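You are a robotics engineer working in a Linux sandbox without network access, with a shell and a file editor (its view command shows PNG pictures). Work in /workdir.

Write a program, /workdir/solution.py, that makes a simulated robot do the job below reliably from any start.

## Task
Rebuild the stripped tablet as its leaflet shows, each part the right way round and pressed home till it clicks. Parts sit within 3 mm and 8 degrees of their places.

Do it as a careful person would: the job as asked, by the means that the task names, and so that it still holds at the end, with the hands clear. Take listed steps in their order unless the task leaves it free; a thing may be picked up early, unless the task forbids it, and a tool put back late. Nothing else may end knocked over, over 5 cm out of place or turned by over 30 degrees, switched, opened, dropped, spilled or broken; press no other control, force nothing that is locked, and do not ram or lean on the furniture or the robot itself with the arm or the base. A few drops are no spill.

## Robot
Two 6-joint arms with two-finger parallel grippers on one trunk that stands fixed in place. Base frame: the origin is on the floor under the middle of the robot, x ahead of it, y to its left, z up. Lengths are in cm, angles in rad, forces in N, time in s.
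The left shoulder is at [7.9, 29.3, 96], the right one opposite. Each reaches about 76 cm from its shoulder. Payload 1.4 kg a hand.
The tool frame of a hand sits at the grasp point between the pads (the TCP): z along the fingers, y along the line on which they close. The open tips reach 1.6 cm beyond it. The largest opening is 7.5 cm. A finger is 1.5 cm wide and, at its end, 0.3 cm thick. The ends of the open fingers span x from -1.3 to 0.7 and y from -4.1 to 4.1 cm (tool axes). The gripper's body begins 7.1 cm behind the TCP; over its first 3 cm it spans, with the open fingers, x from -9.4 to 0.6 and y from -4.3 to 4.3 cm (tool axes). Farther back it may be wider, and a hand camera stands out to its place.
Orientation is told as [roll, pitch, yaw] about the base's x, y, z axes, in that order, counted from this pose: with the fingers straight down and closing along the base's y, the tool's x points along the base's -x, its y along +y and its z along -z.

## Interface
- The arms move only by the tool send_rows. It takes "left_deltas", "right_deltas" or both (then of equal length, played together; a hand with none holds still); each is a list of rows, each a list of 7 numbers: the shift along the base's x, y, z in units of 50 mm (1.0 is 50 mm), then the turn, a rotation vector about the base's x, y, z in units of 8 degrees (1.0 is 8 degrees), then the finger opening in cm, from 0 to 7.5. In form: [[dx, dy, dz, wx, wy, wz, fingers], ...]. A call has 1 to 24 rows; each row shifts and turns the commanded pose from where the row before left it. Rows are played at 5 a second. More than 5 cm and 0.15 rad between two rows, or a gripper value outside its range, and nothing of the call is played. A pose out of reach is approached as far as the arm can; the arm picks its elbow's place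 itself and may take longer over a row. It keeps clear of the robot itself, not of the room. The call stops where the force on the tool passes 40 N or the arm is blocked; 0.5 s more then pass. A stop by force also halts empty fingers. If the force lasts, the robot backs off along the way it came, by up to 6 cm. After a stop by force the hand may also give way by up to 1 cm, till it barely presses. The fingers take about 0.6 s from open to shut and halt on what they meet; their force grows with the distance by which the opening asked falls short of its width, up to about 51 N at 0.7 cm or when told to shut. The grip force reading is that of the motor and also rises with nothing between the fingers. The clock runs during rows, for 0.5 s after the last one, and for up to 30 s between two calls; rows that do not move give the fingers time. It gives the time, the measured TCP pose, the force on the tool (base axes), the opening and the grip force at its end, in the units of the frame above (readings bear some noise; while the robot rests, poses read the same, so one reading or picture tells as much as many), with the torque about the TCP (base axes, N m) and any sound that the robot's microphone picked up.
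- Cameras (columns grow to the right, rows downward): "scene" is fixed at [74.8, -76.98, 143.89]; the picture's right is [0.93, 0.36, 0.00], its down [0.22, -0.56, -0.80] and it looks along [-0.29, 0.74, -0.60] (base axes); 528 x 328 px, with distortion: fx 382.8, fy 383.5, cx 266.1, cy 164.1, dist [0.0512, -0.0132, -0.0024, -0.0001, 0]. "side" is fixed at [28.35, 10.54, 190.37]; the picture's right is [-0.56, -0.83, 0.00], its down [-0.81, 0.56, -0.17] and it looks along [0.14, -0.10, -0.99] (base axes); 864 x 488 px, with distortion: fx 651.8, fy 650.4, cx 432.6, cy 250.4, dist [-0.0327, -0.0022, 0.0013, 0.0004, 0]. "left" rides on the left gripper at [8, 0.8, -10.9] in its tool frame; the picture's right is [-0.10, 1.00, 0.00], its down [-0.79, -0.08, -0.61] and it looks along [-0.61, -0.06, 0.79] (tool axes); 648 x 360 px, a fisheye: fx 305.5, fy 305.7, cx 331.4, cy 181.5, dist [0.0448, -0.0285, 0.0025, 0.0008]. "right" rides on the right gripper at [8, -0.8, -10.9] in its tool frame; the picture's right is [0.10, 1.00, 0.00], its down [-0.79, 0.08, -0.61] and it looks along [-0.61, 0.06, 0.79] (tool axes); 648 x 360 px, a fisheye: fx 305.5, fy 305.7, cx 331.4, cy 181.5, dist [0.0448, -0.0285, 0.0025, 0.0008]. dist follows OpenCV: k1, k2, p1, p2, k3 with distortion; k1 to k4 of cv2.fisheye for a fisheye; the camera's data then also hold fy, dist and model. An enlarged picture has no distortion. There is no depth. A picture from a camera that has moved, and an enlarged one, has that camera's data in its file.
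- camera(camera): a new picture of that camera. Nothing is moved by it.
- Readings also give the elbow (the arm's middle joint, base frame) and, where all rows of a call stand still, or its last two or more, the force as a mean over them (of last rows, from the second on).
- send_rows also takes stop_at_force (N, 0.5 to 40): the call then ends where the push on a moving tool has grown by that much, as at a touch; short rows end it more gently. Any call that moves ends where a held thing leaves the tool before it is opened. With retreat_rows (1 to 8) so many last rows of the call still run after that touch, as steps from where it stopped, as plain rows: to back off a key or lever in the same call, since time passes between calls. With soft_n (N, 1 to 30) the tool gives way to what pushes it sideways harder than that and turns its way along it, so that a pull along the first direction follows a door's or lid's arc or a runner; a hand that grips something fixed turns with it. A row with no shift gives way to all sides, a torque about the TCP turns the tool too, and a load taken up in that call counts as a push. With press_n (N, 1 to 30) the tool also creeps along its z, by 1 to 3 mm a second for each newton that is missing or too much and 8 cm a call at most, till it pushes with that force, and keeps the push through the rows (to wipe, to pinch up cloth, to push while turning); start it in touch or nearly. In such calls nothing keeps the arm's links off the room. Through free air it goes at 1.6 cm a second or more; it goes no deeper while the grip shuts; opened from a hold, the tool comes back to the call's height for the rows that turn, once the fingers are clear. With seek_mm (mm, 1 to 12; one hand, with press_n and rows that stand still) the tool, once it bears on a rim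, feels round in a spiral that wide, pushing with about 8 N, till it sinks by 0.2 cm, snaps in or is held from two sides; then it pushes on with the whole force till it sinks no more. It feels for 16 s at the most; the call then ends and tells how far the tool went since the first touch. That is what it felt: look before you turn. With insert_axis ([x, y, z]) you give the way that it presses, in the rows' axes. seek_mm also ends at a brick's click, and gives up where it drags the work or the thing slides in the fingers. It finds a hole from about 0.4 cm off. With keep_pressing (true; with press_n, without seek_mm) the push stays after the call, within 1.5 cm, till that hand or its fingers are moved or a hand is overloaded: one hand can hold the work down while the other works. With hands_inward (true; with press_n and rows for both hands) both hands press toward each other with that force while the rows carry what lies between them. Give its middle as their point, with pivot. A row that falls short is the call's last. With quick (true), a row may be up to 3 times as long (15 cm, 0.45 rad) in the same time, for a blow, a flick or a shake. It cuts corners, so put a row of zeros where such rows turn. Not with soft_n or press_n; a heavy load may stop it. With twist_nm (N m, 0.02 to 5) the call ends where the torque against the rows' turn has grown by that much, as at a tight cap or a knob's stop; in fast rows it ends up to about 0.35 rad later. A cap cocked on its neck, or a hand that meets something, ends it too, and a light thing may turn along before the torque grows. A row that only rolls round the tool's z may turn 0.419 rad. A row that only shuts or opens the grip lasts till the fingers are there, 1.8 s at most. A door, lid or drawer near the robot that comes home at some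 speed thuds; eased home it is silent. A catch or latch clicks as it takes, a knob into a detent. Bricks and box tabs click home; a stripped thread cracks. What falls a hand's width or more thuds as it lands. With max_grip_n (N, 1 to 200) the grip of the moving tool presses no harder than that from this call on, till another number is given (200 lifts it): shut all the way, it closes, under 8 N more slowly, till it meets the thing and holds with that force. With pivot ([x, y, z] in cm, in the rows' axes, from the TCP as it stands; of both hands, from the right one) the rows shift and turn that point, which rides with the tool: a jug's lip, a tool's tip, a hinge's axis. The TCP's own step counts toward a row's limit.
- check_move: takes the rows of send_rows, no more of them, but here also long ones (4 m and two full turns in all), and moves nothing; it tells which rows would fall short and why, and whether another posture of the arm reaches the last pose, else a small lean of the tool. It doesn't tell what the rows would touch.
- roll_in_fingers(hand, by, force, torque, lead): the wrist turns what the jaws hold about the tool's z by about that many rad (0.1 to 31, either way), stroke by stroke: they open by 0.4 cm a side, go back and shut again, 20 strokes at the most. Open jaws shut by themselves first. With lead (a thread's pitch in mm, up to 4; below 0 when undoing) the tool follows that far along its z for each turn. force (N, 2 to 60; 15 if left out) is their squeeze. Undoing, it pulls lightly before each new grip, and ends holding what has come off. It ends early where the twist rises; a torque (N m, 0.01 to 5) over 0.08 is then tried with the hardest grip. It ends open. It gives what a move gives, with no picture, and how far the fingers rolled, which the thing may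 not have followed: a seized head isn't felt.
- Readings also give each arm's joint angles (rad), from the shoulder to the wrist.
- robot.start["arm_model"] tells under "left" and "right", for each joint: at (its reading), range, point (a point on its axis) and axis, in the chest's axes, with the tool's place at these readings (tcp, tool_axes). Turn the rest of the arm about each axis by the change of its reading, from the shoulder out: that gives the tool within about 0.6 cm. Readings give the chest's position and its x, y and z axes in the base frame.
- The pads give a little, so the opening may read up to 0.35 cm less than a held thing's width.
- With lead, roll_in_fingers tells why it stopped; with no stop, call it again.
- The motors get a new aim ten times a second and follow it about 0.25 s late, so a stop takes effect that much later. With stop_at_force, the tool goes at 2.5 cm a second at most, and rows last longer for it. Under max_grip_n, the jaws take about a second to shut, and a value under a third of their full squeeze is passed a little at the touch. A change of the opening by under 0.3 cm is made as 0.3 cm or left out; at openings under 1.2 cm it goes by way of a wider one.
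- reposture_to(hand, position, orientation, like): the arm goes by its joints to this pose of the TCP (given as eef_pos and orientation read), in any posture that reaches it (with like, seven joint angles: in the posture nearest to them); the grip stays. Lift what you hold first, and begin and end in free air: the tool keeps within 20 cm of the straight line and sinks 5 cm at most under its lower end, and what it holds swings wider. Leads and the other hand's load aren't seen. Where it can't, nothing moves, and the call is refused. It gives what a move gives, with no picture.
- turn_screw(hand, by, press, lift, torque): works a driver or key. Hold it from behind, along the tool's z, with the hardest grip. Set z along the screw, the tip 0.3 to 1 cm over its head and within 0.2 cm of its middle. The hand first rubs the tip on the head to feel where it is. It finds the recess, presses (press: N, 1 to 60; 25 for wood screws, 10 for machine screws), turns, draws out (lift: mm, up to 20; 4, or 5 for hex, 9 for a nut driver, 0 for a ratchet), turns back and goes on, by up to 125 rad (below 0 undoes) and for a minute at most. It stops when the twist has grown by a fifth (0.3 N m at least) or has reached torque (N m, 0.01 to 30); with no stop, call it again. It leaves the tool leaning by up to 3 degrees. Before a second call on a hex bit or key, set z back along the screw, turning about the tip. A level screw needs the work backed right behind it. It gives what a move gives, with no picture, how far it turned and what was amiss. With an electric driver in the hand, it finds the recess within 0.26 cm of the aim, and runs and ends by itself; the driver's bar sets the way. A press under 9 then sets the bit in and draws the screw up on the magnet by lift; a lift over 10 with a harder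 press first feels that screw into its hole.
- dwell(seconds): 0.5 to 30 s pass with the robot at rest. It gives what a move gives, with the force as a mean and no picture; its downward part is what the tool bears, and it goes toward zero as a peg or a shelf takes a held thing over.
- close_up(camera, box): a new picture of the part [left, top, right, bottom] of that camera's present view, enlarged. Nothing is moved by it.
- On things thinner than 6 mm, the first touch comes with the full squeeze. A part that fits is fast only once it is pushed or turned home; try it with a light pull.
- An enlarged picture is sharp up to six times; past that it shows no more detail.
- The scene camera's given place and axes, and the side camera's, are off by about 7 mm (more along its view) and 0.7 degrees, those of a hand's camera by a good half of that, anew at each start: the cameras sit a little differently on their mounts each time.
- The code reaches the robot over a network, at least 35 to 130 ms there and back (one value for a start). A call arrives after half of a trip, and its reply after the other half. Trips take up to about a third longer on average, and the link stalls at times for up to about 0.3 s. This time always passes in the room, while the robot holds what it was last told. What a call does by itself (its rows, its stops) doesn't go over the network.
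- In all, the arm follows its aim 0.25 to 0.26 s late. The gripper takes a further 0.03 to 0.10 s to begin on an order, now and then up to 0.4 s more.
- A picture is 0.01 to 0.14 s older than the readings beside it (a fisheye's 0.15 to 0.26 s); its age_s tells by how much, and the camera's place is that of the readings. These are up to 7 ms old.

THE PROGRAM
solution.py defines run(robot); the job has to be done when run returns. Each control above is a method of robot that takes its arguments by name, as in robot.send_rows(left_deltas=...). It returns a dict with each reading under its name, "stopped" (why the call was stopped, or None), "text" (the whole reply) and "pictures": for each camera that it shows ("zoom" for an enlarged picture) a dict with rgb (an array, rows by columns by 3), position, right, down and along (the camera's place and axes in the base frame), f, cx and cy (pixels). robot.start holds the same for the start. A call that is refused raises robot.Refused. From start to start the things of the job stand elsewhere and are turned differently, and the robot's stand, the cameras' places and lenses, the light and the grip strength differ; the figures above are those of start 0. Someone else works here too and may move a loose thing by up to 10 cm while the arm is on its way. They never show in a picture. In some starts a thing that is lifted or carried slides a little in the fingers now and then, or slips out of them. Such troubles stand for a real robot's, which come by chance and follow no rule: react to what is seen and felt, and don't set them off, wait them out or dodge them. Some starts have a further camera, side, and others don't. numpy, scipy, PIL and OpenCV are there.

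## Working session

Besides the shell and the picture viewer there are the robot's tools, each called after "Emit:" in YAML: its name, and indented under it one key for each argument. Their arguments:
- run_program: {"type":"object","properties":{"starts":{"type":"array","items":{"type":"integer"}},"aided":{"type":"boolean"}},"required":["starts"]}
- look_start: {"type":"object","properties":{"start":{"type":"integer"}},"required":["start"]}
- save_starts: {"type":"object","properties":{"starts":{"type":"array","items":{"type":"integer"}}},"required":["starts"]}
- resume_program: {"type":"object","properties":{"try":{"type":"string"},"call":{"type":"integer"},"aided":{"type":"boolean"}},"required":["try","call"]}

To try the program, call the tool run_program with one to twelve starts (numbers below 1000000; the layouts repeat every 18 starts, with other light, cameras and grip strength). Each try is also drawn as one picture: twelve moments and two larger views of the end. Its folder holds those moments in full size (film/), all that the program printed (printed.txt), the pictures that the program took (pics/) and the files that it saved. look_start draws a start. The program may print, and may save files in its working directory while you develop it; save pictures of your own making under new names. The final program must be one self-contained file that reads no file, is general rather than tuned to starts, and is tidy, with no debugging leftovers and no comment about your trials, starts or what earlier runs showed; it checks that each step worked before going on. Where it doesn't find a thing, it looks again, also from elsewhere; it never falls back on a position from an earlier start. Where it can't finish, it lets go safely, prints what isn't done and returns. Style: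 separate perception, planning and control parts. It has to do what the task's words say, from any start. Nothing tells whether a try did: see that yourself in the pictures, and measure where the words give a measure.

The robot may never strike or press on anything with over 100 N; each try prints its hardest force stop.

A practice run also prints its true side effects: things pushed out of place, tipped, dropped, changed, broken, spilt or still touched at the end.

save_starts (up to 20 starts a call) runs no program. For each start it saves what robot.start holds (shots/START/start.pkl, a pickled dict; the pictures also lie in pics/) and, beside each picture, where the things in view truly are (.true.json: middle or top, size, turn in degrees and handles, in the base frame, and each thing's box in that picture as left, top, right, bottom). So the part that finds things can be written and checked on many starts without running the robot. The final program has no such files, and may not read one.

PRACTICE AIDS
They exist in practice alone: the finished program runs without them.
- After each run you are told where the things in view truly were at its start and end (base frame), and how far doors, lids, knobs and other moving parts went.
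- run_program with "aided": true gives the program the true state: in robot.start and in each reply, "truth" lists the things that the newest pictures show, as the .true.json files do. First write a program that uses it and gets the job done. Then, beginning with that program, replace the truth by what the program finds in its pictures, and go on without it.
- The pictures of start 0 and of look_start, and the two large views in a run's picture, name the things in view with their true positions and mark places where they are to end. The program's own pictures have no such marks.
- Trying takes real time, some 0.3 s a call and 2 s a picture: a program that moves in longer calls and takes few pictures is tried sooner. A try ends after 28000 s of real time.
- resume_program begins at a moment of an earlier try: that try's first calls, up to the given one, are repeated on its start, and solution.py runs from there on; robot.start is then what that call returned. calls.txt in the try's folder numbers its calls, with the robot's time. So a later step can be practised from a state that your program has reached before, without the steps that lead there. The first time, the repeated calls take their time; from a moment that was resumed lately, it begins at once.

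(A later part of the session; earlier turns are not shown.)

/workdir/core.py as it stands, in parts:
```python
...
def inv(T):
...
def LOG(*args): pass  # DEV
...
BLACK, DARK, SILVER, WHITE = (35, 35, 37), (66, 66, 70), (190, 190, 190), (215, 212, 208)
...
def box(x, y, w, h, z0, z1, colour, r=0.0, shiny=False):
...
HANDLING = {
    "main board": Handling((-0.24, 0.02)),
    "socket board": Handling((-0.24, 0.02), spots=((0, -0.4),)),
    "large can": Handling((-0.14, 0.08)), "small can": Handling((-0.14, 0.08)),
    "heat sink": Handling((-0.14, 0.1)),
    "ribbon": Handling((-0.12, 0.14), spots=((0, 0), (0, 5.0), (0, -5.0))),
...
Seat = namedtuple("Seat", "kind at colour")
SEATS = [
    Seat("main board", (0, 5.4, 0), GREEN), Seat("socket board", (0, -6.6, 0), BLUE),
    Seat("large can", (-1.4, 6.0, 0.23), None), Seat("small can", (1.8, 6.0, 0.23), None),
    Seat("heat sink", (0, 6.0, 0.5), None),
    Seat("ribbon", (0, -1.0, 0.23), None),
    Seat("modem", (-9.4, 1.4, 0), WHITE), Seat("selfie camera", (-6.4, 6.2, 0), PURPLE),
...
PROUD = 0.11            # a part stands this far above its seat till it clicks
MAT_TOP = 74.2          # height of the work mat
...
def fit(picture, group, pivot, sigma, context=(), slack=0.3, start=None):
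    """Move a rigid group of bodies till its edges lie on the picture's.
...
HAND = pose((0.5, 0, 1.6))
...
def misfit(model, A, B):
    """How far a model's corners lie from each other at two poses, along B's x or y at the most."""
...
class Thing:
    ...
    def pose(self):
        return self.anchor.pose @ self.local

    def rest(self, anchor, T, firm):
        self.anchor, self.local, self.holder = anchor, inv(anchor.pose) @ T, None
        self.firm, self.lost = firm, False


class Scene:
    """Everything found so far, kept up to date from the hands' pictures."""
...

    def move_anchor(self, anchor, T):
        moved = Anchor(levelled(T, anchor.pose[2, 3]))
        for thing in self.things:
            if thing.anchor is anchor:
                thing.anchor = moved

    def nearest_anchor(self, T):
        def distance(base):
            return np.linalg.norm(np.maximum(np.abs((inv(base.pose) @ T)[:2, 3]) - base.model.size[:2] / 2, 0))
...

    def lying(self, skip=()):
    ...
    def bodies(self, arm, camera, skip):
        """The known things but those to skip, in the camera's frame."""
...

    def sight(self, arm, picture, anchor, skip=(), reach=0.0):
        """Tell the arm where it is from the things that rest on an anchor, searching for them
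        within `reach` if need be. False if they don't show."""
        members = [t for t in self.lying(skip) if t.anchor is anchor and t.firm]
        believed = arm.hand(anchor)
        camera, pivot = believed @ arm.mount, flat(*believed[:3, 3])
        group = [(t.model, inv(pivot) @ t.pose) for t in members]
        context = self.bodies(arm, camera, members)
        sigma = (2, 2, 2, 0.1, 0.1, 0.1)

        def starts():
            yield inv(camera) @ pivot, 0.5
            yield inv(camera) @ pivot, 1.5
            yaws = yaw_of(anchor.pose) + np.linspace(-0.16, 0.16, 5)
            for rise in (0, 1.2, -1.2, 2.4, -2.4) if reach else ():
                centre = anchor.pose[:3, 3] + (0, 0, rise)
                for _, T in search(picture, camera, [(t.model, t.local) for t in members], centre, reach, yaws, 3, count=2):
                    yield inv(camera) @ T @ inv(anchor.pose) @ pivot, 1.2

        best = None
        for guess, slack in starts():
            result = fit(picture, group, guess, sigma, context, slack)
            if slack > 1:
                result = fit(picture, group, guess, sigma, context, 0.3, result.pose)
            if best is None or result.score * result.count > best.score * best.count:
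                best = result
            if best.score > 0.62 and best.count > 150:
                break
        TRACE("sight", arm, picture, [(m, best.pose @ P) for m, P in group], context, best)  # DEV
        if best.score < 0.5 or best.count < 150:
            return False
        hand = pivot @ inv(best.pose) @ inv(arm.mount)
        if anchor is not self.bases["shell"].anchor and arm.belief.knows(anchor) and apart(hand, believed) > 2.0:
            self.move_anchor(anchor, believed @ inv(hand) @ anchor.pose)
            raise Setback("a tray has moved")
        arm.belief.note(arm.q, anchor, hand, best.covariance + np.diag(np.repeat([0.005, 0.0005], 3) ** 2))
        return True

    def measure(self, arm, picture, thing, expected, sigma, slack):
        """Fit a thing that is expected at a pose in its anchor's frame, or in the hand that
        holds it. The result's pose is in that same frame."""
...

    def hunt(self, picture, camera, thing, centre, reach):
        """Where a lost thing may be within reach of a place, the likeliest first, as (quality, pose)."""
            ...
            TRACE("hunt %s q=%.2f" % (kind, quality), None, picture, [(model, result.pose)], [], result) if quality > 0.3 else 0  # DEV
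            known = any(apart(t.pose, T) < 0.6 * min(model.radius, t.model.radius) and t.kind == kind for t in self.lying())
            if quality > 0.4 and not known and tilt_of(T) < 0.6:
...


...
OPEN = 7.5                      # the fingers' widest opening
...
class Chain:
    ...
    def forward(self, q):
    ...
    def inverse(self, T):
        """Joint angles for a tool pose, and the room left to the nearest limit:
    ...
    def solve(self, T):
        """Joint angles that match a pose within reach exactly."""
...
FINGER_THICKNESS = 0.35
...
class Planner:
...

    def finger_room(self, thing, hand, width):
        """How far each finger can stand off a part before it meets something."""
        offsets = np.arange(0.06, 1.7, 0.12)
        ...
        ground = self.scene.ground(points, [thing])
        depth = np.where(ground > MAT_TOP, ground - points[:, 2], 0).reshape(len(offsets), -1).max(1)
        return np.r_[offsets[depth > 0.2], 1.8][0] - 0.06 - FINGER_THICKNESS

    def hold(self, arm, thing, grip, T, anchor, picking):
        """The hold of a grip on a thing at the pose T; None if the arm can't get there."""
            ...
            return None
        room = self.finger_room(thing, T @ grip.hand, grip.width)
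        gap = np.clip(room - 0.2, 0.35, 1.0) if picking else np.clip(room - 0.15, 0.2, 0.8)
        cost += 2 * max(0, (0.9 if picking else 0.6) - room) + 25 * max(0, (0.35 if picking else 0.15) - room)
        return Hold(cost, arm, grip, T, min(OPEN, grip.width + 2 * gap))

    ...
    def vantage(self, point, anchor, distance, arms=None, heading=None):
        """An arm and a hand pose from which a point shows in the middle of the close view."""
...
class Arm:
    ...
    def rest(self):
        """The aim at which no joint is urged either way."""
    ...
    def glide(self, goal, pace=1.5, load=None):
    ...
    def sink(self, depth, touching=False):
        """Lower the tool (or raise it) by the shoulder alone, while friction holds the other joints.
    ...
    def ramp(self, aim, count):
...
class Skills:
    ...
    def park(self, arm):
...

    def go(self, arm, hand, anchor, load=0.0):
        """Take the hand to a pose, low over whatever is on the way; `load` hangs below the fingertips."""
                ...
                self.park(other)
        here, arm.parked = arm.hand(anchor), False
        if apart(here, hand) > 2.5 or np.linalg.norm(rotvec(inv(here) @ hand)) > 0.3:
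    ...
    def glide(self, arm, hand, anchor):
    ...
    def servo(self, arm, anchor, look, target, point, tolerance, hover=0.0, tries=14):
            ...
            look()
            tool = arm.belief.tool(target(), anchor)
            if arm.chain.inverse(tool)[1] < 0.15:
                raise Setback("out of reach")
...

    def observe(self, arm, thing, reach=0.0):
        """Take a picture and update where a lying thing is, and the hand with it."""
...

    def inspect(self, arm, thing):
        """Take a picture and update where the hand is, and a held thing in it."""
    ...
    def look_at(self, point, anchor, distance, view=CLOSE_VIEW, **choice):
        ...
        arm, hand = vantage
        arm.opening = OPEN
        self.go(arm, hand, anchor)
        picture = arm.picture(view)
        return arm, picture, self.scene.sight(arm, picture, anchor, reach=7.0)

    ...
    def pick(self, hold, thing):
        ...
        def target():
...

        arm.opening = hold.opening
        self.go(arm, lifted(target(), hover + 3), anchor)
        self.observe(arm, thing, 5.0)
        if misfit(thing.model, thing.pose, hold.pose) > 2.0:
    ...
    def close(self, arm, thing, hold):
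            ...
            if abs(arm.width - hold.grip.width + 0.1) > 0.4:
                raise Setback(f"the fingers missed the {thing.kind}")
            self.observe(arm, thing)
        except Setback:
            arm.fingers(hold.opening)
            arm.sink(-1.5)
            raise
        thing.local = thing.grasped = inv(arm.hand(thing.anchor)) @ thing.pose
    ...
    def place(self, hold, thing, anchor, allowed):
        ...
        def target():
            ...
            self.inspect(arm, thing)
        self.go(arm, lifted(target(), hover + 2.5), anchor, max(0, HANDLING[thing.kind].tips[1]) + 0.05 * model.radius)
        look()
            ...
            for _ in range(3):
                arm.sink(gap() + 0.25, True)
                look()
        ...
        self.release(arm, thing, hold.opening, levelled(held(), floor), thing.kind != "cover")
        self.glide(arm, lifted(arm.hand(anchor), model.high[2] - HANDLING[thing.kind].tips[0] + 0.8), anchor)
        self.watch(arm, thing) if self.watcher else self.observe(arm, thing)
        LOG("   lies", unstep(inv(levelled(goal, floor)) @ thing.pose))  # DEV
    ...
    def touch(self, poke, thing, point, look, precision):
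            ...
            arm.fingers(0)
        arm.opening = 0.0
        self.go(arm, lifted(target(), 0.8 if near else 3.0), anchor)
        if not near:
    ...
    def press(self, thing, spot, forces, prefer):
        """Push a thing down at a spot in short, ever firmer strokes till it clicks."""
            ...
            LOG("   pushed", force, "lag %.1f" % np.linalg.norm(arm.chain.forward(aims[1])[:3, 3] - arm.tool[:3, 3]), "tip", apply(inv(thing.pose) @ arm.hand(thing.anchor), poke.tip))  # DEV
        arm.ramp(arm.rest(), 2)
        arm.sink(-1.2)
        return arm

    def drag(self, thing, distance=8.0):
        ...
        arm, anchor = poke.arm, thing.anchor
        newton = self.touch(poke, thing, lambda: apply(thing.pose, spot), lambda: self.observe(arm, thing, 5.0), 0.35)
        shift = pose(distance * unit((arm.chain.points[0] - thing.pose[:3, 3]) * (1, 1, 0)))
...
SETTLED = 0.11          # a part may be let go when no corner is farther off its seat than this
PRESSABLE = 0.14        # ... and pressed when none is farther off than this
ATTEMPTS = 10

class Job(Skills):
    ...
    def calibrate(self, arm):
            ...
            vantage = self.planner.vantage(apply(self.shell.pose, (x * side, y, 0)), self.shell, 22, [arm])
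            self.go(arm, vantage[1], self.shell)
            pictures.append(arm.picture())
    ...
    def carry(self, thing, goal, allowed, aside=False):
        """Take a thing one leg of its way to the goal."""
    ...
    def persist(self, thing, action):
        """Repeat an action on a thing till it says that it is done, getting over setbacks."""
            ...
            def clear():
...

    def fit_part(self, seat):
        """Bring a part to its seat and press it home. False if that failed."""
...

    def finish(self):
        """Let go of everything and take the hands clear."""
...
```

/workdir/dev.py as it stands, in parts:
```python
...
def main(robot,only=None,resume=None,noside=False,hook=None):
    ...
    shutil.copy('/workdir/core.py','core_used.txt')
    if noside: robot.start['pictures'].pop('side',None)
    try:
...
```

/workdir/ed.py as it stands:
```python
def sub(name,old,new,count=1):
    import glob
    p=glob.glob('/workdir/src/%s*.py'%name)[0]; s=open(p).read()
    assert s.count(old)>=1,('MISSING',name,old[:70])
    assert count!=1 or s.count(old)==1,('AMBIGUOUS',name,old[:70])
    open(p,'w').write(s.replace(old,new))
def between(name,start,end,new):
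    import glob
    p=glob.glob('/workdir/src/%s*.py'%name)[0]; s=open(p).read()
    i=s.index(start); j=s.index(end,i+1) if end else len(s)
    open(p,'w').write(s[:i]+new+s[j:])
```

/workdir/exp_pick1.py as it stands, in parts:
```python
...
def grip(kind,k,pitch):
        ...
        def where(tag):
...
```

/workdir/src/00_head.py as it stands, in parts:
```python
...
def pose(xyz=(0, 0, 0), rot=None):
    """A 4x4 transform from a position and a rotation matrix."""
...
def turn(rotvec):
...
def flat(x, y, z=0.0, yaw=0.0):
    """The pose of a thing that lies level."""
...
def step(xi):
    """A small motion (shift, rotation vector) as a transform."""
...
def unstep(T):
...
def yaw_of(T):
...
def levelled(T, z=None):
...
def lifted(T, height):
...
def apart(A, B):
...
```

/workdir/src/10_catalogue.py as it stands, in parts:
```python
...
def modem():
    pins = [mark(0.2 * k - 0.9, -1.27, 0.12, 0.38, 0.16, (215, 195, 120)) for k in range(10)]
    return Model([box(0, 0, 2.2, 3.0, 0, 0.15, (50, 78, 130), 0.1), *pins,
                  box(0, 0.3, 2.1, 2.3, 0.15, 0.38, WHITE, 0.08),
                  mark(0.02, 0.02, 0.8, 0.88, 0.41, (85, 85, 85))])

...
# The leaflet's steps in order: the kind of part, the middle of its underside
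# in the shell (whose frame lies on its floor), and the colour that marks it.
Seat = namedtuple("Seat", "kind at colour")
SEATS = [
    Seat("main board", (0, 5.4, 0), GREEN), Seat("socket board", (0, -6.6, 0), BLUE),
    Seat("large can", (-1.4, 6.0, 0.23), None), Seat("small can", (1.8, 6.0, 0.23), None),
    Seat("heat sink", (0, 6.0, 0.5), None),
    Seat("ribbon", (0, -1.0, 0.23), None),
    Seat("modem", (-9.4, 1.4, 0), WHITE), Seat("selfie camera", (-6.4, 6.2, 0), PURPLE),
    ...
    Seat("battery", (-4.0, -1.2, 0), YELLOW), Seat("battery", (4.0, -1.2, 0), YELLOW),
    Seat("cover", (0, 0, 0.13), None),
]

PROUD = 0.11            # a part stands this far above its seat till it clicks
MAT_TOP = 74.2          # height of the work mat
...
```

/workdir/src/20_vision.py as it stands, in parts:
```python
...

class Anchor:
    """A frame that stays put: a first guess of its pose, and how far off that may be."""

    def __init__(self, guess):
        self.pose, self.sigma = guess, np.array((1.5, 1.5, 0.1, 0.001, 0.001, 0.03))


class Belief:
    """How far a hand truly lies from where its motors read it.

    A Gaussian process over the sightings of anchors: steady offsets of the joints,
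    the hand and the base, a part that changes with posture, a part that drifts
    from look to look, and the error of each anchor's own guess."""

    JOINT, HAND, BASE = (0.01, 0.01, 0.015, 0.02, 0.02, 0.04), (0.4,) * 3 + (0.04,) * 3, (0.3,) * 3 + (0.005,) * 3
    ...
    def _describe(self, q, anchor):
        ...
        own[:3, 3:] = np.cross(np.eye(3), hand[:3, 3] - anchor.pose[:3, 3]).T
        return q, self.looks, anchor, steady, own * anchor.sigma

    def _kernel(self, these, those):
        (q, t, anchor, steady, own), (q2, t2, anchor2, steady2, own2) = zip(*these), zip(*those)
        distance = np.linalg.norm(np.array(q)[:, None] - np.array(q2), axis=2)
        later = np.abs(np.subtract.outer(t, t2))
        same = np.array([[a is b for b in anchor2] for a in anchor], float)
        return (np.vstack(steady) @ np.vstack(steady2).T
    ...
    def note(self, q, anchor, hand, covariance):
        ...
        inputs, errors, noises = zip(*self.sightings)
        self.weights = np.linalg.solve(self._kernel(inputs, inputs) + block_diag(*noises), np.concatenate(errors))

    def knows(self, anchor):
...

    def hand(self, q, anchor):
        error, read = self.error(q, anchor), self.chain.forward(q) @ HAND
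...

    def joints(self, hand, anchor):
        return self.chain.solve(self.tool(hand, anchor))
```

```bash
cd /workdir; cat > e1.py <<'E'
from ed import *
# catalogue
sub('10','''    pins = [mark(0.2 * k - 0.9, -1.27, 0.12, 0.38, 0.16, (215, 195, 120)) for k in range(10)]
    return Model([box(0, 0, 2.2, 3.0, 0, 0.15, (50, 78, 130), 0.1), *pins,
                  box(0, 0.3, 2.1, 2.3, 0.15, 0.38, WHITE, 0.08),
''','''    return Model([box(0, 0, 2.2, 3.0, 0, 0.15, (50, 78, 130), 0.1), box(0, 0.3, 2.1, 2.3, 0.15, 0.38, WHITE, 0.08),
''')
sub('10','''# in the shell (whose frame lies on its floor), and the colour that marks it.
''','''# in the shell (whose frame lies on its floor), and the colour that marks it.
# Those of ON_MAIN_BOARD follow that board's play in its own seat.
''')
sub('10','''Seat("heat sink", (0, 6.0, 0.5), None),
    Seat("ribbon", (0, -1.0, 0.23), None),''','''Seat("heat sink", (0, 6.0, 0.55), None),
    Seat("ribbon", (0, -1.05, 0.27), None),''')
sub('10','''    Seat("cover", (0, 0, 0.13), None),
]
''','''    Seat("cover", (0, 0, 0.13), None),
]
ON_MAIN_BOARD = "large can", "small can", "heat sink"
''')
# belief
between('20','class Anchor:','class Belief:','''class Anchor:
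    """The frame of something that mostly stays put: a first guess of its pose, and
    how far off that may be, which grows whenever the thing may have been pushed."""

    SIGMA = np.array((1.5, 1.5, 0.1, 0.001, 0.001, 0.05))

    def __init__(self, guess):
        self.pose, self.variance = guess, 1.0

    def jolt(self, distance):
        self.variance += (distance / self.SIGMA[0]) ** 2


''')
sub('20','return q, self.looks, anchor, steady, own * anchor.sigma','return q, self.looks, anchor, anchor.variance, steady, own * anchor.SIGMA')
sub('20','''        (q, t, anchor, steady, own), (q2, t2, anchor2, steady2, own2) = zip(*these), zip(*those)
''','''        q, t, anchor, variance, steady, own = zip(*these)
        q2, t2, anchor2, variance2, steady2, own2 = zip(*those)
''')
sub('20','''same = np.array([[a is b for b in anchor2] for a in anchor], float)''','''same = np.array([[a is b for b in anchor2] for a in anchor]) * np.minimum.outer(variance, variance2)''')
sub('20','''        self.weights = np.linalg.solve(self._kernel(inputs, inputs) + block_diag(*noises), np.concatenate(errors))
''','''        self.precision = np.linalg.inv(self._kernel(inputs, inputs) + block_diag(*noises))
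        self.weights = self.precision @ np.concatenate(errors)
''')
between('20','    def hand(self, q, anchor):','    def joints(','''    def doubt(self, q, anchor):
        """The standard deviation that is left in the error."""
        this = [self._describe(q, anchor)]
        covariance = self._kernel(this, this)
        if self.sightings:
            cross = self._kernel(this, [s[0] for s in self.sightings])
            covariance -= cross @ self.precision @ cross.T
        return np.sqrt(np.abs(np.diag(covariance)) + self.DRIFT ** 2)

    def hand(self, q, anchor):
        error, read = self.error(q, anchor), self.chain.forward(q) @ HAND
        return pose(read[:3, 3] + error[:3], turn(error[3:]) @ read[:3, :3])

    def tool(self, hand, anchor, rounds=3, q=None):
        """The tool pose that the motors read when the hand is at a pose, or that they
        would read if the error stayed as it is at the angles q."""
        tool = hand @ inv(HAND)
        for _ in range(rounds if q is None else 1):
            error = self.error(self.chain.inverse(tool)[0] if q is None else q, anchor)
            tool = pose(hand[:3, 3] - error[:3], turn(-error[3:]) @ hand[:3, :3]) @ inv(HAND)
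        return tool

''')
# scene
sub('25','''        return self.anchor.pose @ self.local

''','''        return self.anchor.pose @ self.local

    @property
    def riding(self):
        """Whether it lies firmly on the shell or the tray that carries its anchor."""
        return self.firm and not self.holder and self.local[2, 3] > -0.1

''')
between('25','    def move_anchor(','    def nearest_anchor','''    def move_anchor(self, anchor, T):
        """The shell or a tray has been moved, with what is on it; held things go by the new place too."""
        moved = Anchor(levelled(T, anchor.pose[2, 3]))
        for thing in self.things:
            if thing.anchor is anchor and (thing.riding or thing.holder):
                thing.anchor = moved

''')
between('25','    def sight(','    def measure(','''    def sight(self, arm, picture, anchor, skip=(), reach=0.0):
        """Tell the arm where it is from the things that ride on an anchor, searching for them
        within `reach` if need be. False if they don't show."""
        members = [t for t in self.lying(skip) if t.anchor is anchor and t.riding]
        if not members:
            return False
        believed, doubt = arm.hand(anchor), arm.belief.doubt(arm.q, anchor)
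        camera, pivot = believed @ arm.mount, flat(*believed[:3, 3])
        group = [(t.model, inv(pivot) @ t.pose) for t in members]
        context = self.bodies(arm, camera, members)

        def guesses():
            yield inv(camera) @ pivot
            yaws = yaw_of(anchor.pose) + np.linspace(-0.32, 0.32, 9)
            for rise in (0, 1.2, -1.2, 2.4, -2.4) if reach else ():
                centre = anchor.pose[:3, 3] + (0, 0, rise)
                for _, T in search(picture, camera, [(t.model, t.local) for t in members], centre, reach, yaws, 3, count=2):
                    yield inv(camera) @ T @ inv(anchor.pose) @ pivot

        best = fit(picture, group, inv(camera) @ pivot, 2 * doubt, context, 0.5)
        if best.score < 0.78 and (best.count > 200 * best.score or doubt[0] > 0.8):
            for guess in guesses():
                rough = fit(picture, group, guess, (2, 2, 2, 0.1, 0.1, 0.1), context, 1.4)
                result = fit(picture, group, guess, (2, 2, 2, 0.1, 0.1, 0.1), context, 0.3, rough.pose)
                if result.score > max(0.55, best.score) and result.count > max(250, best.count):
                    best = result
                if best.score > 0.62:
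                    break
        TRACE("sight", arm, picture, [(m, best.pose @ P) for m, P in group], context, best)  # DEV
        if best.score < 0.55 or best.count < 100 or best.score * best.count < 95:
            return False
        hand = pivot @ inv(best.pose) @ inv(arm.mount)
        jump = apart(hand, believed)
        LOG("   JUMP", unstep(inv(believed) @ hand), doubt) if jump > 3 * doubt[:2].max() else 0  # DEV
        if arm.belief.knows(anchor) and jump > 2.5:
            self.move_anchor(anchor, believed @ inv(hand) @ anchor.pose)
            raise Setback("the shell or a tray has moved")
        if jump > 3 * doubt[:2].max():
            anchor.jolt(jump)
        arm.belief.note(arm.q, anchor, hand, 4 * best.covariance + np.diag(np.repeat([0.005, 0.0005], 3) ** 2))
        return True

''')
sub('25','''apart(t.pose, T) < 0.6 * min(model.radius, t.model.radius) and t.kind == kind''','''apart(t.pose, T) < max(2.0, 0.6 * model.radius) and t.kind == kind''')
# planner
sub('35','''depth = np.where(ground > MAT_TOP, ground - points[:, 2], 0).reshape(len(offsets), -1).max(1)
        return np.r_[offsets[depth > 0.2], 1.8][0] - 0.06 - FINGER_THICKNESS''','''depth = np.where(ground > thing_floor + 0.03, ground - points[:, 2], 0).reshape(len(offsets), -1).max(1)
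        return np.r_[offsets[depth > 0.1], 1.8][0] - 0.06 - FINGER_THICKNESS''')
sub('35','''def finger_room(self, thing, hand, width):
        """How far each finger can stand off a part before it meets something."""''','''def finger_room(self, thing, hand, width, floor):
        """How far each finger can stand off a part before it meets something that rises above its floor."""''')
sub('35','ground > thing_floor + 0.03','ground > floor + 0.03')
sub('35','''room = self.finger_room(thing, T @ grip.hand, grip.width)
        gap = np.clip(room - 0.2, 0.35, 1.0) if picking else np.clip(room - 0.15, 0.2, 0.8)
        cost += 2 * max(0, (0.9 if picking else 0.6) - room) + 25 * max(0, (0.35 if picking else 0.15) - room)''',
'''room = self.finger_room(thing, T @ grip.hand, grip.width, T[2, 3])
        gap = np.clip(room - 0.2, 0.3, 1.0) if picking else 0.25
        cost += 2 * max(0, (0.9 if picking else 0.6) - room) + 25 * max(0, (0.35 if picking else 0.2) - room)''')
# skills
between('50','    def go(self','        here, arm.parked','''    def go(self, arm, hand, anchor, opening, load=0.0):
        """Take the hand to a pose, low over whatever is on the way; `load` hangs below the fingertips."""
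        for other in self.arms:
            if other is not arm and other is not self.watcher and not other.parked:
                self.park(other)
        if abs(opening - arm.opening) > 0.3 and arm.hand(anchor)[2, 3] < MAT_TOP + 1.6:
            arm.sink(arm.hand(anchor)[2, 3] - MAT_TOP - 2.0)
        arm.opening = opening
''')
sub('50','''            tool = arm.belief.tool(target(), anchor)
''','''            tool = arm.belief.tool(target(), anchor, q=arm.q)
''')
between('50','    def observe(','    def inspect(','''    def observe(self, arm, thing, reach=3.0):
        """Take a picture and update where a lying thing is, and the hand with it."""
        picture = arm.picture()
        level = self.scene.sight(arm, picture, thing.anchor, [thing], reach) and thing.firm
        height, tilt = (0.03, 0.006) if level else (0.3, 0.04)
        best = None
        for slack, spin in ((0.35, 0.1), (1.2, 0.3)):
            result = self.scene.measure(arm, picture, thing, thing.local, (slack, slack, height, tilt, tilt, spin), slack)
            best = result if best is None or result.score > best.score else best
            if best.score > 0.7:
                break
        if best.score < 0.6:
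            thing.lost = True
            found = self.scene.hunt(picture, arm.camera(thing.anchor), thing, thing.pose[:3, 3], 4.0)
            if found and found[0][0] > max(0.5, best.score + 0.05):
                return thing.rest(thing.anchor, found[0][1], False)
            if best.score < 0.45:
                raise Setback(f"the {thing.kind} is not where it was")
        thing.local, thing.lost = levelled(best.pose, thing.local[2, 3]) if level else best.pose, False

''')
sub('50','''        arm.opening = OPEN
        self.go(arm, hand, anchor)
        picture = arm.picture(view)
        return arm, picture, self.scene.sight(arm, picture, anchor, reach=7.0)''','''        self.go(arm, hand, anchor, OPEN)
        picture = arm.picture(view)
        return arm, picture, self.scene.sight(arm, picture, anchor, reach=11.0)''')
sub('50','''        arm.opening = hold.opening
        self.go(arm, lifted(target(), hover + 3), anchor)
        self.observe(arm, thing, 5.0)''','''        self.go(arm, lifted(target(), hover + 3), anchor, hold.opening)
        self.observe(arm, thing, 11.0)''')
sub('50','''                raise Setback(f"the fingers missed the {thing.kind}")
            self.observe(arm, thing)''','''                raise Setback(f"the fingers missed the {thing.kind}")
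            hand = arm.hand(thing.anchor)
            across = unit(hand[:3, 1] * (1, 1, 0))
            centred = pose(across * (across @ (hand[:3, 3] - thing.pose[:3, 3]))) @ thing.pose
            thing.rest(thing.anchor, centred, thing.firm)
            self.observe(arm, thing)''')
sub('50','''self.go(arm, lifted(target(), hover + 2.5), anchor, max(0, HANDLING[thing.kind].tips[1]) + 0.05 * model.radius)''','''self.go(arm, lifted(target(), hover + 2.5), anchor, 0.0, max(0, HANDLING[thing.kind].tips[1]) + 0.05 * model.radius)''')
sub('50','''arm.sink(gap() + 0.25, True)''','''arm.sink(gap() + 0.13 + 1.5 * arm.belief.doubt(arm.q, anchor)[2], True)''')
sub('50','''        self.glide(arm, lifted(arm.hand(anchor), model.high[2] - HANDLING[thing.kind].tips[0] + 0.8), anchor)
''','''        anchor.jolt(0.1)
        arm.sink(HANDLING[thing.kind].tips[0] - model.high[2] - 0.7)
''')
sub('50','''        arm.opening = 0.0
        self.go(arm, lifted(target(), 0.8 if near else 3.0), anchor)''','''        self.go(arm, lifted(target(), 0.8 if near else 3.0), anchor, 0.0)''')
sub('50','''        arm.ramp(arm.rest(), 2)
        arm.sink(-1.2)
''','''        arm.ramp(arm.rest(), 2)
        arm.sink(-1.2)
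        thing.anchor.jolt(0.4)
''')
sub('50','self.observe(arm, thing, 5.0), 0.35)','self.observe(arm, thing), 0.35)')
# job
sub('60','self.go(arm, vantage[1], self.shell)','self.go(arm, vantage[1], self.shell, OPEN)')
sub('60','''PRESSABLE = 0.14        # ... and pressed when none is farther off than this
''','''PRESSABLE = 0.22        # ... and pressed when none is farther off than this
''')
between('60','    def fit_part(','    def finish(','''    def home(self, seat):
        """A seat's pose, as the shell and the main board now lie."""
        frame = self.shell.pose
        if seat.kind in ON_MAIN_BOARD:
            frame = next(t.pose for t in self.scene.things if t.kind == "main board") @ inv(flat(*SEATS[0].at))
        return frame @ flat(*seat.at)

    def fit_part(self, seat):
        """Bring a part to its seat and press it home. False if that failed."""
        spare = [t for t in self.scene.things if t.kind == seat.kind and not t.fixed]
        thing = min(spare, key=lambda t: apart(t.pose, self.home(seat)) + 100 * t.lost)
        slack = 1.5 if seat.kind in ("heat sink", "ribbon") else 1.0
        spots, tried = HANDLING[seat.kind].spots, []
        for arm in self.arms:
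            arm.clicks = 0

        def step_on():
            home = self.home(seat)
            off = np.inf if thing.holder else misfit(thing.model, thing.pose, home)
            if any(arm.clicks for arm in self.arms) and off < 0.45:
                return self.check_seated(thing, seat)
            if off > PRESSABLE * slack * (0.6 if tried else 1) or len(tried) > len(spots):
                tried.clear()
                return self.carry(thing, lifted(home, PROUD), SETTLED * slack)
            if self.watcher:
                self.watcher, thing.firm = None, True
            tried.append(spots[len(tried) % len(spots)])
            self.worker = self.press(thing, tried[-1], (12, 18, 24, 30, 36), self.worker)
            if not self.worker.clicks and thing.kind != "cover":
                self.observe(self.worker, thing)

        CHECKPOINT(self, "== fit " + seat.kind)  # DEV
        self.trouble = "it did not click home"
        return self.persist(thing, step_on)

    def check_seated(self, thing, seat):
        """After a click, see that the part lies in its seat."""
        thing.rest(self.shell, self.home(seat), True)
        if thing.kind != "cover":
            self.observe(self.worker, thing)
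        home = self.home(seat)
        LOG("   DONE", seat.kind, REPORT(self, thing, home))  # DEV
        thing.fixed = misfit(thing.model, thing.pose, home) < 0.3
        if thing.fixed:
            thing.rest(self.shell, levelled(home @ step(0.6 * unstep(inv(home) @ thing.pose)), home[2, 3]), True)
        for arm in self.arms:
            arm.clicks = 0
        return thing.fixed

''')
E
python e1.py && python build.py dev "" && python -c "import dev"; cat solution.py
```

```text
import sys; sys.path.insert(0,'/workdir')
import dev
def run(robot): dev.main(robot,)
```

```bash
cd /workdir; python - <<'E'
s=open('dev.py').read()
s=s.replace("    if noside:","    num=int(os.getcwd().split('start')[-1].split('/')[0]) if 'start' in os.getcwd() else -1\n    only,resume,noside,hook=(v.get(num) if isinstance(v,dict) else v for v in (only,resume,noside,hook))\n    if noside:")
open('dev.py','w').write(s)
E
python build.py dev "only={28:[11,12,13,14,15,16,17],19:[6,13,15,16,17],25:[15,17]}"
```

```text
(no output)
```

Emit:
run_program:
  starts: [10,7,3,28,19,25]
  aided: true

```text
start 10: the program ran to its end; ended at 1376 s after 1118 calls; force stops 0; side effects: tb cover is still touched; picture: runs/020_start10/film.png
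truly, at the start (base frame, cm): tablet main board middle [34.0, -19.3, 75.6], turned -82.0 degrees; tablet socket board middle [35.4, -29.0, 75.7], turned -82.0 degrees; large shield can middle [27.1, -16.8, 75.5], turned -82.0 degrees; small shield can middle [27.8, -22.0, 75.5], turned -82.0 degrees; copper heat sink middle [28.8, -28.6, 75.5], turned -82.0 degrees; tablet ribbon middle [46.3, -32.1, 75.6], turned -82.0 degrees; rear camera middle [23.2, 46.9, 75.8], turned -89.0 degrees; selfie camera middle [23.3, 42.7, 75.7], turned -89.0 degrees; modem middle [29.8, -35.4, 75.6], turned -82.0 degrees; headphone socket middle [23.3, 38.3, 75.7], turned -89.0 degrees; vibration motor middle [36.3, -34.8, 75.6], turned -82.0 degrees; antenna middle [23.4, 33.1, 75.7], turned -89.0 degrees; antenna middle [29.1, 34.8, 75.7], turned -89.0 degrees; tablet speaker middle [29.0, 45.2, 75.8], turned -89.0 degrees; tablet speaker middle [29.1, 40.2, 75.8], turned -89.0 degrees; tablet battery middle [54.2, 4.8, 74.5], turned -64.0 degrees
truly, at the end (base frame, cm): tablet main board middle [44.5, 7.9, 74.7], turned -90.0 degrees; tablet socket board middle [32.5, 7.9, 74.8], turned -90.0 degrees; large shield can middle [45.1, 9.3, 75.0], turned -90.0 degrees; small shield can middle [45.1, 6.1, 75.0], turned -91.0 degrees; copper heat sink middle [45.1, 7.9, 75.3], turned -90.0 degrees; tablet ribbon middle [37.9, 7.9, 75.0], turned -89.0 degrees; rear camera middle [44.7, 17.1, 74.9], turned -90.0 degrees; selfie camera middle [45.3, 14.3, 74.8], turned -90.0 degrees; modem middle [40.5, 17.3, 74.8], turned -90.0 degrees; headphone socket middle [39.2, -2.7, 74.9], turned -90.0 degrees; vibration motor middle [38.0, -0.5, 74.8], turned -90.0 degrees; antenna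 middle [42.6, -1.7, 74.8], turned -91.0 degrees; antenna middle [45.6, 0.5, 74.8], turned -90.0 degrees; tablet speaker middle [34.0, -1.3, 74.9], turned -90.0 degrees; tablet speaker middle [34.1, 17.1, 74.9], turned -90.0 degrees; tablet battery middle [37.9, 11.9, 74.9], turned -90.0 degrees
The left hand could not be taken clear: left hand out of reach, approached as far as the arm can: row 1 (row 1: the arm would meet the other arm; short by 1.5 cm and 0.017 rad).
Not done (left hand out of reach, approached as far as the arm can: row 1 (row 1: the arm would meet the other arm; short by 1.6 cm and 0.017 rad)): cover.
calls 1118 pics 399 clock 1376 real 1434 cpu 132

start 7: the program ran to its end; ended at 1624 s after 875 calls; force stops 0; side effects: none; picture: runs/020_start7/film.png
truly, at the start (base frame, cm): tablet main board middle [47.2, -3.1, 75.6], turned -84.0 degrees; tablet socket board middle [48.3, -12.8, 75.7], turned -84.0 degrees; large shield can middle [40.3, -0.4, 75.5], turned -84.0 degrees; small shield can middle [40.9, -5.5, 75.5], turned -84.0 degrees; copper heat sink middle [41.7, -12.2, 75.5], turned -84.0 degrees; tablet ribbon middle [59.1, -16.3, 75.6], turned -84.0 degrees; rear camera middle [28.3, 50.2, 75.8], turned -69.0 degrees; selfie camera middle [29.9, 46.2, 75.7], turned -69.0 degrees; modem middle [42.4, -19.1, 75.6], turned -84.0 degrees; headphone socket middle [31.4, 42.2, 75.7], turned -69.0 degrees; vibration motor middle [48.9, -18.7, 75.6], turned -84.0 degrees; antenna middle [33.3, 37.3, 75.7], turned -69.0 degrees; antenna middle [38.1, 40.8, 75.7], turned -69.0 degrees; tablet speaker middle [34.3, 50.5, 75.8], turned -69.0 degrees; tablet speaker middle [36.2, 45.9, 75.8], turned -69.0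 degrees; tablet battery middle [61.0, 10.9, 74.5], turned 147.0 degrees
truly, at the end (base frame, cm): tablet main board middle [49.0, 17.9, 74.7], turned -90.0 degrees; tablet socket board middle [37.0, 18.0, 74.9], turned -92.0 degrees; large shield can middle [49.6, 19.3, 75.0], turned -90.0 degrees; small shield can middle [49.6, 16.1, 75.0], turned -90.0 degrees; copper heat sink middle [49.6, 17.9, 75.3], turned -90.0 degrees; tablet ribbon middle [42.4, 18.0, 75.0], turned -90.0 degrees; rear camera middle [28.3, 50.2, 75.8], turned -69.0 degrees; selfie camera middle [29.9, 46.2, 75.7], turned -69.0 degrees; modem middle [42.4, -19.1, 75.6], turned -85.0 degrees; headphone socket middle [31.4, 42.2, 75.7], turned -69.0 degrees; vibration motor middle [48.9, -18.7, 75.6], turned -84.0 degrees; antenna middle [33.3, 37.3, 75.7], turned -69.0 degrees; antenna middle [38.1, 40.8, 75.7], turned -69.0 degrees; tablet speaker middle [34.3, 50.5, 75.8], turned -69.0 degrees; tablet speaker middle [36.2, 45.9, 75.8], turned -69.0 degrees; tablet battery middle [61.0, 10.9, 74.5], turned 147.0 degrees
Not done (the modem was not found): modem, selfie camera, rear camera, motor, headphone socket, antenna, antenna, speaker, speaker, battery, battery, cover.
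calls 875 pics 445 clock 1624 real 1941 cpu 699

start 3: the program ran to its end; ended at 1810 s after 1458 calls; force stops 0; side effects: none; picture: runs/020_start3/film.png
truly, at the start (base frame, cm): tablet main board middle [41.5, -26.3, 75.6], turned -87.0 degrees; tablet socket board middle [42.1, -36.1, 75.7], turned -87.0 degrees; large shield can middle [34.8, -23.3, 75.5], turned -87.0 degrees; small shield can middle [35.1, -28.5, 75.5], turned -87.0 degrees; copper heat sink middle [35.5, -35.2, 75.5], turned -87.0 degrees; tablet ribbon middle [52.7, -40.1, 75.6], turned -87.0 degrees; rear camera middle [36.6, 33.0, 75.8], turned -91.0 degrees; selfie camera middle [36.5, 28.8, 75.7], turned -91.0 degrees; modem middle [36.0, -42.1, 75.6], turned -87.0 degrees; headphone socket middle [36.4, 24.4, 75.7], turned -91.0 degrees; vibration motor middle [42.5, -42.0, 75.6], turned -87.0 degrees; antenna middle [36.3, 19.2, 75.7], turned -91.0 degrees; antenna middle [42.1, 20.6, 75.7], turned -91.0 degrees; tablet speaker middle [42.3, 31.0, 75.8], turned -91.0 degrees; tablet speaker middle [42.2, 26.0, 75.8], turned -91.0 degrees; tablet battery middle [41.1, -1.8, 75.0], turned 21.0 degrees
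truly, at the end (base frame, cm): tablet main board middle [54.4, -2.0, 74.7], turned -90.0 degrees; tablet socket board middle [42.4, -2.0, 74.8], turned -90.0 degrees; large shield can middle [55.0, -0.6, 75.0], turned -90.0 degrees; small shield can middle [55.0, -3.8, 75.0], turned -90.0 degrees; copper heat sink middle [55.0, -2.0, 75.3], turned -90.0 degrees; tablet ribbon middle [47.9, -2.0, 75.0], turned -90.0 degrees; rear camera middle [54.6, 7.2, 74.9], turned -91.0 degrees; selfie camera middle [55.2, 4.4, 74.8], turned -91.0 degrees; modem middle [50.4, 7.4, 74.8], turned -90.0 degrees; headphone socket middle [49.2, -12.6, 74.9], turned -91.0 degrees; vibration motor middle [48.0, -10.4, 74.8], turned -89.0 degrees; antenna middle [52.6, -11.6, 74.8], turned -90.0 degrees; antenna middle [55.6, -9.4, 74.8], turned -90.0 degrees; tablet speaker middle [44.0, -11.2, 74.9], turned -90.0 degrees; tablet speaker middle [44.0, 7.2, 74.9], turned -90.0 degrees; tablet battery middle [47.8, 2.0, 74.9], turned -90.0 degrees
Not done (stopped in row 4 (right hand): the arm was blocked (hand on something outside); the commanded pose is now the measured one): cover.
calls 1458 pics 545 clock 1810 real 1934 cpu 202

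start 28: the program ran to its end; ended at 556 s after 456 calls; force stops 0; side effects: tb cover is still touched; picture: runs/020_start28/film.png
truly, at the start (base frame, cm): tablet main board middle [34.0, -19.3, 75.6], turned -82.0 degrees; tablet socket board middle [35.4, -29.0, 75.7], turned -82.0 degrees; large shield can middle [27.1, -16.8, 75.5], turned -82.0 degrees; small shield can middle [27.8, -22.0, 75.5], turned -82.0 degrees; copper heat sink middle [28.8, -28.6, 75.5], turned -82.0 degrees; tablet ribbon middle [46.3, -32.1, 75.6], turned -82.0 degrees; rear camera middle [23.2, 46.9, 75.8], turned -89.0 degrees; selfie camera middle [23.3, 42.7, 75.7], turned -89.0 degrees; modem middle [29.8, -35.4, 75.6], turned -82.0 degrees; headphone socket middle [23.3, 38.3, 75.7], turned -89.0 degrees; vibration motor middle [36.3, -34.8, 75.6], turned -82.0 degrees; antenna middle [23.4, 33.1, 75.7], turned -89.0 degrees; antenna middle [29.1, 34.8, 75.7], turned -89.0 degrees; tablet speaker middle [29.0, 45.2, 75.8], turned -89.0 degrees; tablet speaker middle [29.1, 40.2, 75.8], turned -89.0 degrees; tablet battery middle [54.2, 4.8, 74.5], turned -64.0 degrees
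truly, at the end (base frame, cm): tablet main board middle [34.0, -19.3, 75.6], turned -82.0 degrees; tablet socket board middle [35.4, -29.0, 75.7], turned -82.0 degrees; large shield can middle [27.1, -16.8, 75.5], turned -82.0 degrees; small shield can middle [27.8, -22.0, 75.5], turned -82.0 degrees; copper heat sink middle [28.8, -28.6, 75.5], turned -82.0 degrees; tablet ribbon middle [46.3, -32.1, 75.6], turned -82.0 degrees; rear camera middle [23.2, 46.9, 75.8], turned -89.0 degrees; selfie camera middle [23.2, 42.7, 75.7], turned -89.0 degrees; modem middle [29.8, -35.4, 75.6], turned -82.0 degrees; headphone socket middle [23.3, 38.3, 75.7], turned -89.0 degrees; vibration motor middle [36.3, -34.8, 75.6], turned -82.0 degrees; antenna middle [42.4, -1.7, 74.8], turned -89.0 degrees; antenna middle [45.3, 0.6, 74.8], turned -89.0 degrees; tablet speaker middle [33.7, -1.3, 74.9], turned -90.0 degrees; tablet speaker middle [33.6, 17.1, 74.9], turned -89.0 degrees; tablet battery middle [37.4, 11.9, 74.9], turned -90.0 degrees
The left hand could not be taken clear: left hand out of reach, approached as far as the arm can: row 1 (row 1: the arm would meet the other arm; short by 1.5 cm and 0.017 rad).
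Not done (left hand out of reach, approached as far as the arm can: row 1 (row 1: the arm would meet the other arm; short by 2.6 cm and 0.017 rad)): cover.
calls 456 pics 165 clock 556 real 618 cpu 64

start 19: the program ran to its end; ended at 444 s after 381 calls; force stops 0; side effects: tb cover is still touched; picture: runs/020_start19/film.png
truly, at the start (base frame, cm): tablet main board middle [35.1, -15.2, 75.6], turned -90.0 degrees; tablet socket board middle [35.1, -25.0, 75.7], turned -90.0 degrees; large shield can middle [28.6, -11.7, 75.5], turned -90.0 degrees; small shield can middle [28.6, -16.9, 75.5], turned -90.0 degrees; copper heat sink middle [28.6, -23.6, 75.5], turned -90.0 degrees; tablet ribbon middle [45.5, -29.6, 75.6], turned -90.0 degrees; rear camera middle [27.3, 49.4, 75.8], turned -94.0 degrees; selfie camera middle [27.0, 45.2, 75.7], turned -94.0 degrees; modem middle [28.6, -30.5, 75.6], turned -90.0 degrees; headphone socket middle [26.7, 40.8, 75.7], turned -94.0 degrees; vibration motor middle [35.1, -30.8, 75.6], turned -90.0 degrees; antenna middle [26.3, 35.7, 75.7], turned -94.0 degrees; antenna middle [32.1, 36.8, 75.7], turned -94.0 degrees; tablet speaker middle [32.9, 47.2, 75.8], turned -94.0 degrees; tablet speaker middle [32.5, 42.2, 75.8], turned -94.0 degrees; tablet battery middle [28.5, 7.6, 74.9], turned -143.0 degrees
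truly, at the end (base frame, cm): tablet main board middle [35.1, -15.2, 75.6], turned -90.0 degrees; tablet socket board middle [35.1, -25.0, 75.7], turned -90.0 degrees; large shield can middle [28.6, -11.7, 75.5], turned -90.0 degrees; small shield can middle [28.6, -16.9, 75.5], turned -90.0 degrees; copper heat sink middle [28.6, -23.6, 75.5], turned -90.0 degrees; tablet ribbon middle [45.5, -29.6, 75.6], turned -90.0 degrees; rear camera middle [27.3, 49.4, 75.8], turned -94.0 degrees; selfie camera middle [27.0, 45.2, 75.7], turned -94.0 degrees; modem middle [39.9, 17.3, 74.8], turned -90.0 degrees; headphone socket middle [26.7, 40.8, 75.7], turned -94.0 degrees; vibration motor middle [35.1, -30.8, 75.6], turned -90.0 degrees; antenna middle [26.3, 35.7, 75.7], turned -94.0 degrees; antenna middle [32.1, 36.8, 75.7], turned -94.0 degrees; tablet speaker middle [32.9, 47.2, 75.8], turned -94.0 degrees; tablet speaker middle [33.5, 17.1, 74.9], turned -90.0 degrees; tablet battery middle [37.3, 3.9, 74.9], turned -90.0 degrees
The left hand could not be taken clear: left hand out of reach, approached as far as the arm can: row 1 (row 1: the arm would meet the other arm; short by 1.6 cm and 0.017 rad).
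Not done (left hand out of reach, approached as far as the arm can: row 1 (row 1: the arm would meet the other arm; short by 2.6 cm and 0.017 rad)): cover.
calls 381 pics 134 clock 444 real 516 cpu 61

start 25: the program ran to its end; ended at 315 s after 223 calls; force stops 0; side effects: tb cover is still touched; picture: runs/020_start25/film.png
truly, at the start (base frame, cm): tablet main board middle [47.2, -3.1, 75.6], turned -84.0 degrees; tablet socket board middle [48.3, -12.8, 75.7], turned -84.0 degrees; large shield can middle [40.3, -0.4, 75.5], turned -84.0 degrees; small shield can middle [40.9, -5.5, 75.5], turned -84.0 degrees; copper heat sink middle [41.7, -12.2, 75.5], turned -84.0 degrees; tablet ribbon middle [59.1, -16.3, 75.6], turned -84.0 degrees; rear camera middle [28.3, 50.2, 75.8], turned -69.0 degrees; selfie camera middle [29.9, 46.2, 75.7], turned -69.0 degrees; modem middle [42.4, -19.1, 75.6], turned -84.0 degrees; headphone socket middle [31.4, 42.2, 75.7], turned -69.0 degrees; vibration motor middle [48.9, -18.7, 75.6], turned -84.0 degrees; antenna middle [33.3, 37.3, 75.7], turned -69.0 degrees; antenna middle [38.1, 40.8, 75.7], turned -69.0 degrees; tablet speaker middle [34.3, 50.5, 75.8], turned -69.0 degrees; tablet speaker middle [36.2, 45.9, 75.8], turned -69.0 degrees; tablet battery middle [61.0, 10.9, 74.5], turned 147.0 degrees
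truly, at the end (base frame, cm): tablet main board middle [47.2, -3.1, 75.6], turned -84.0 degrees; tablet socket board middle [48.3, -12.8, 75.7], turned -84.0 degrees; large shield can middle [40.3, -0.4, 75.5], turned -84.0 degrees; small shield can middle [40.9, -5.5, 75.5], turned -84.0 degrees; copper heat sink middle [41.7, -12.2, 75.5], turned -84.0 degrees; tablet ribbon middle [59.1, -16.3, 75.6], turned -84.0 degrees; rear camera middle [28.9, 48.9, 75.1], turned -62.0 degrees; selfie camera middle [29.9, 46.2, 75.7], turned -69.0 degrees; modem middle [42.4, -19.1, 75.6], turned -84.0 degrees; headphone socket middle [31.4, 42.0, 75.7], turned -68.0 degrees; vibration motor middle [48.9, -18.7, 75.6], turned -84.0 degrees; antenna middle [29.5, 36.1, 74.5], turned -6.0 degrees; antenna middle [38.1, 40.8, 75.7], turned -69.0 degrees; tablet speaker middle [34.4, 50.5, 75.8], turned -68.0 degrees; tablet speaker middle [36.3, 46.0, 75.8], turned -64.0 degrees; tablet battery middle [42.1, 22.1, 74.9], turned -91.0 degrees
The left hand could not be taken clear: left hand out of reach, approached as far as the arm can: row 5 (row 5: the arm would meet the other arm; short by 0.4 cm and 0.0 rad).
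Not done (left hand out of reach, approached as far as the arm can: row 4 (row 4: the arm would meet the other arm; short by 2.0 cm and 0.0 rad)): cover.
calls 223 pics 91 clock 315 real 394 cpu 61
```

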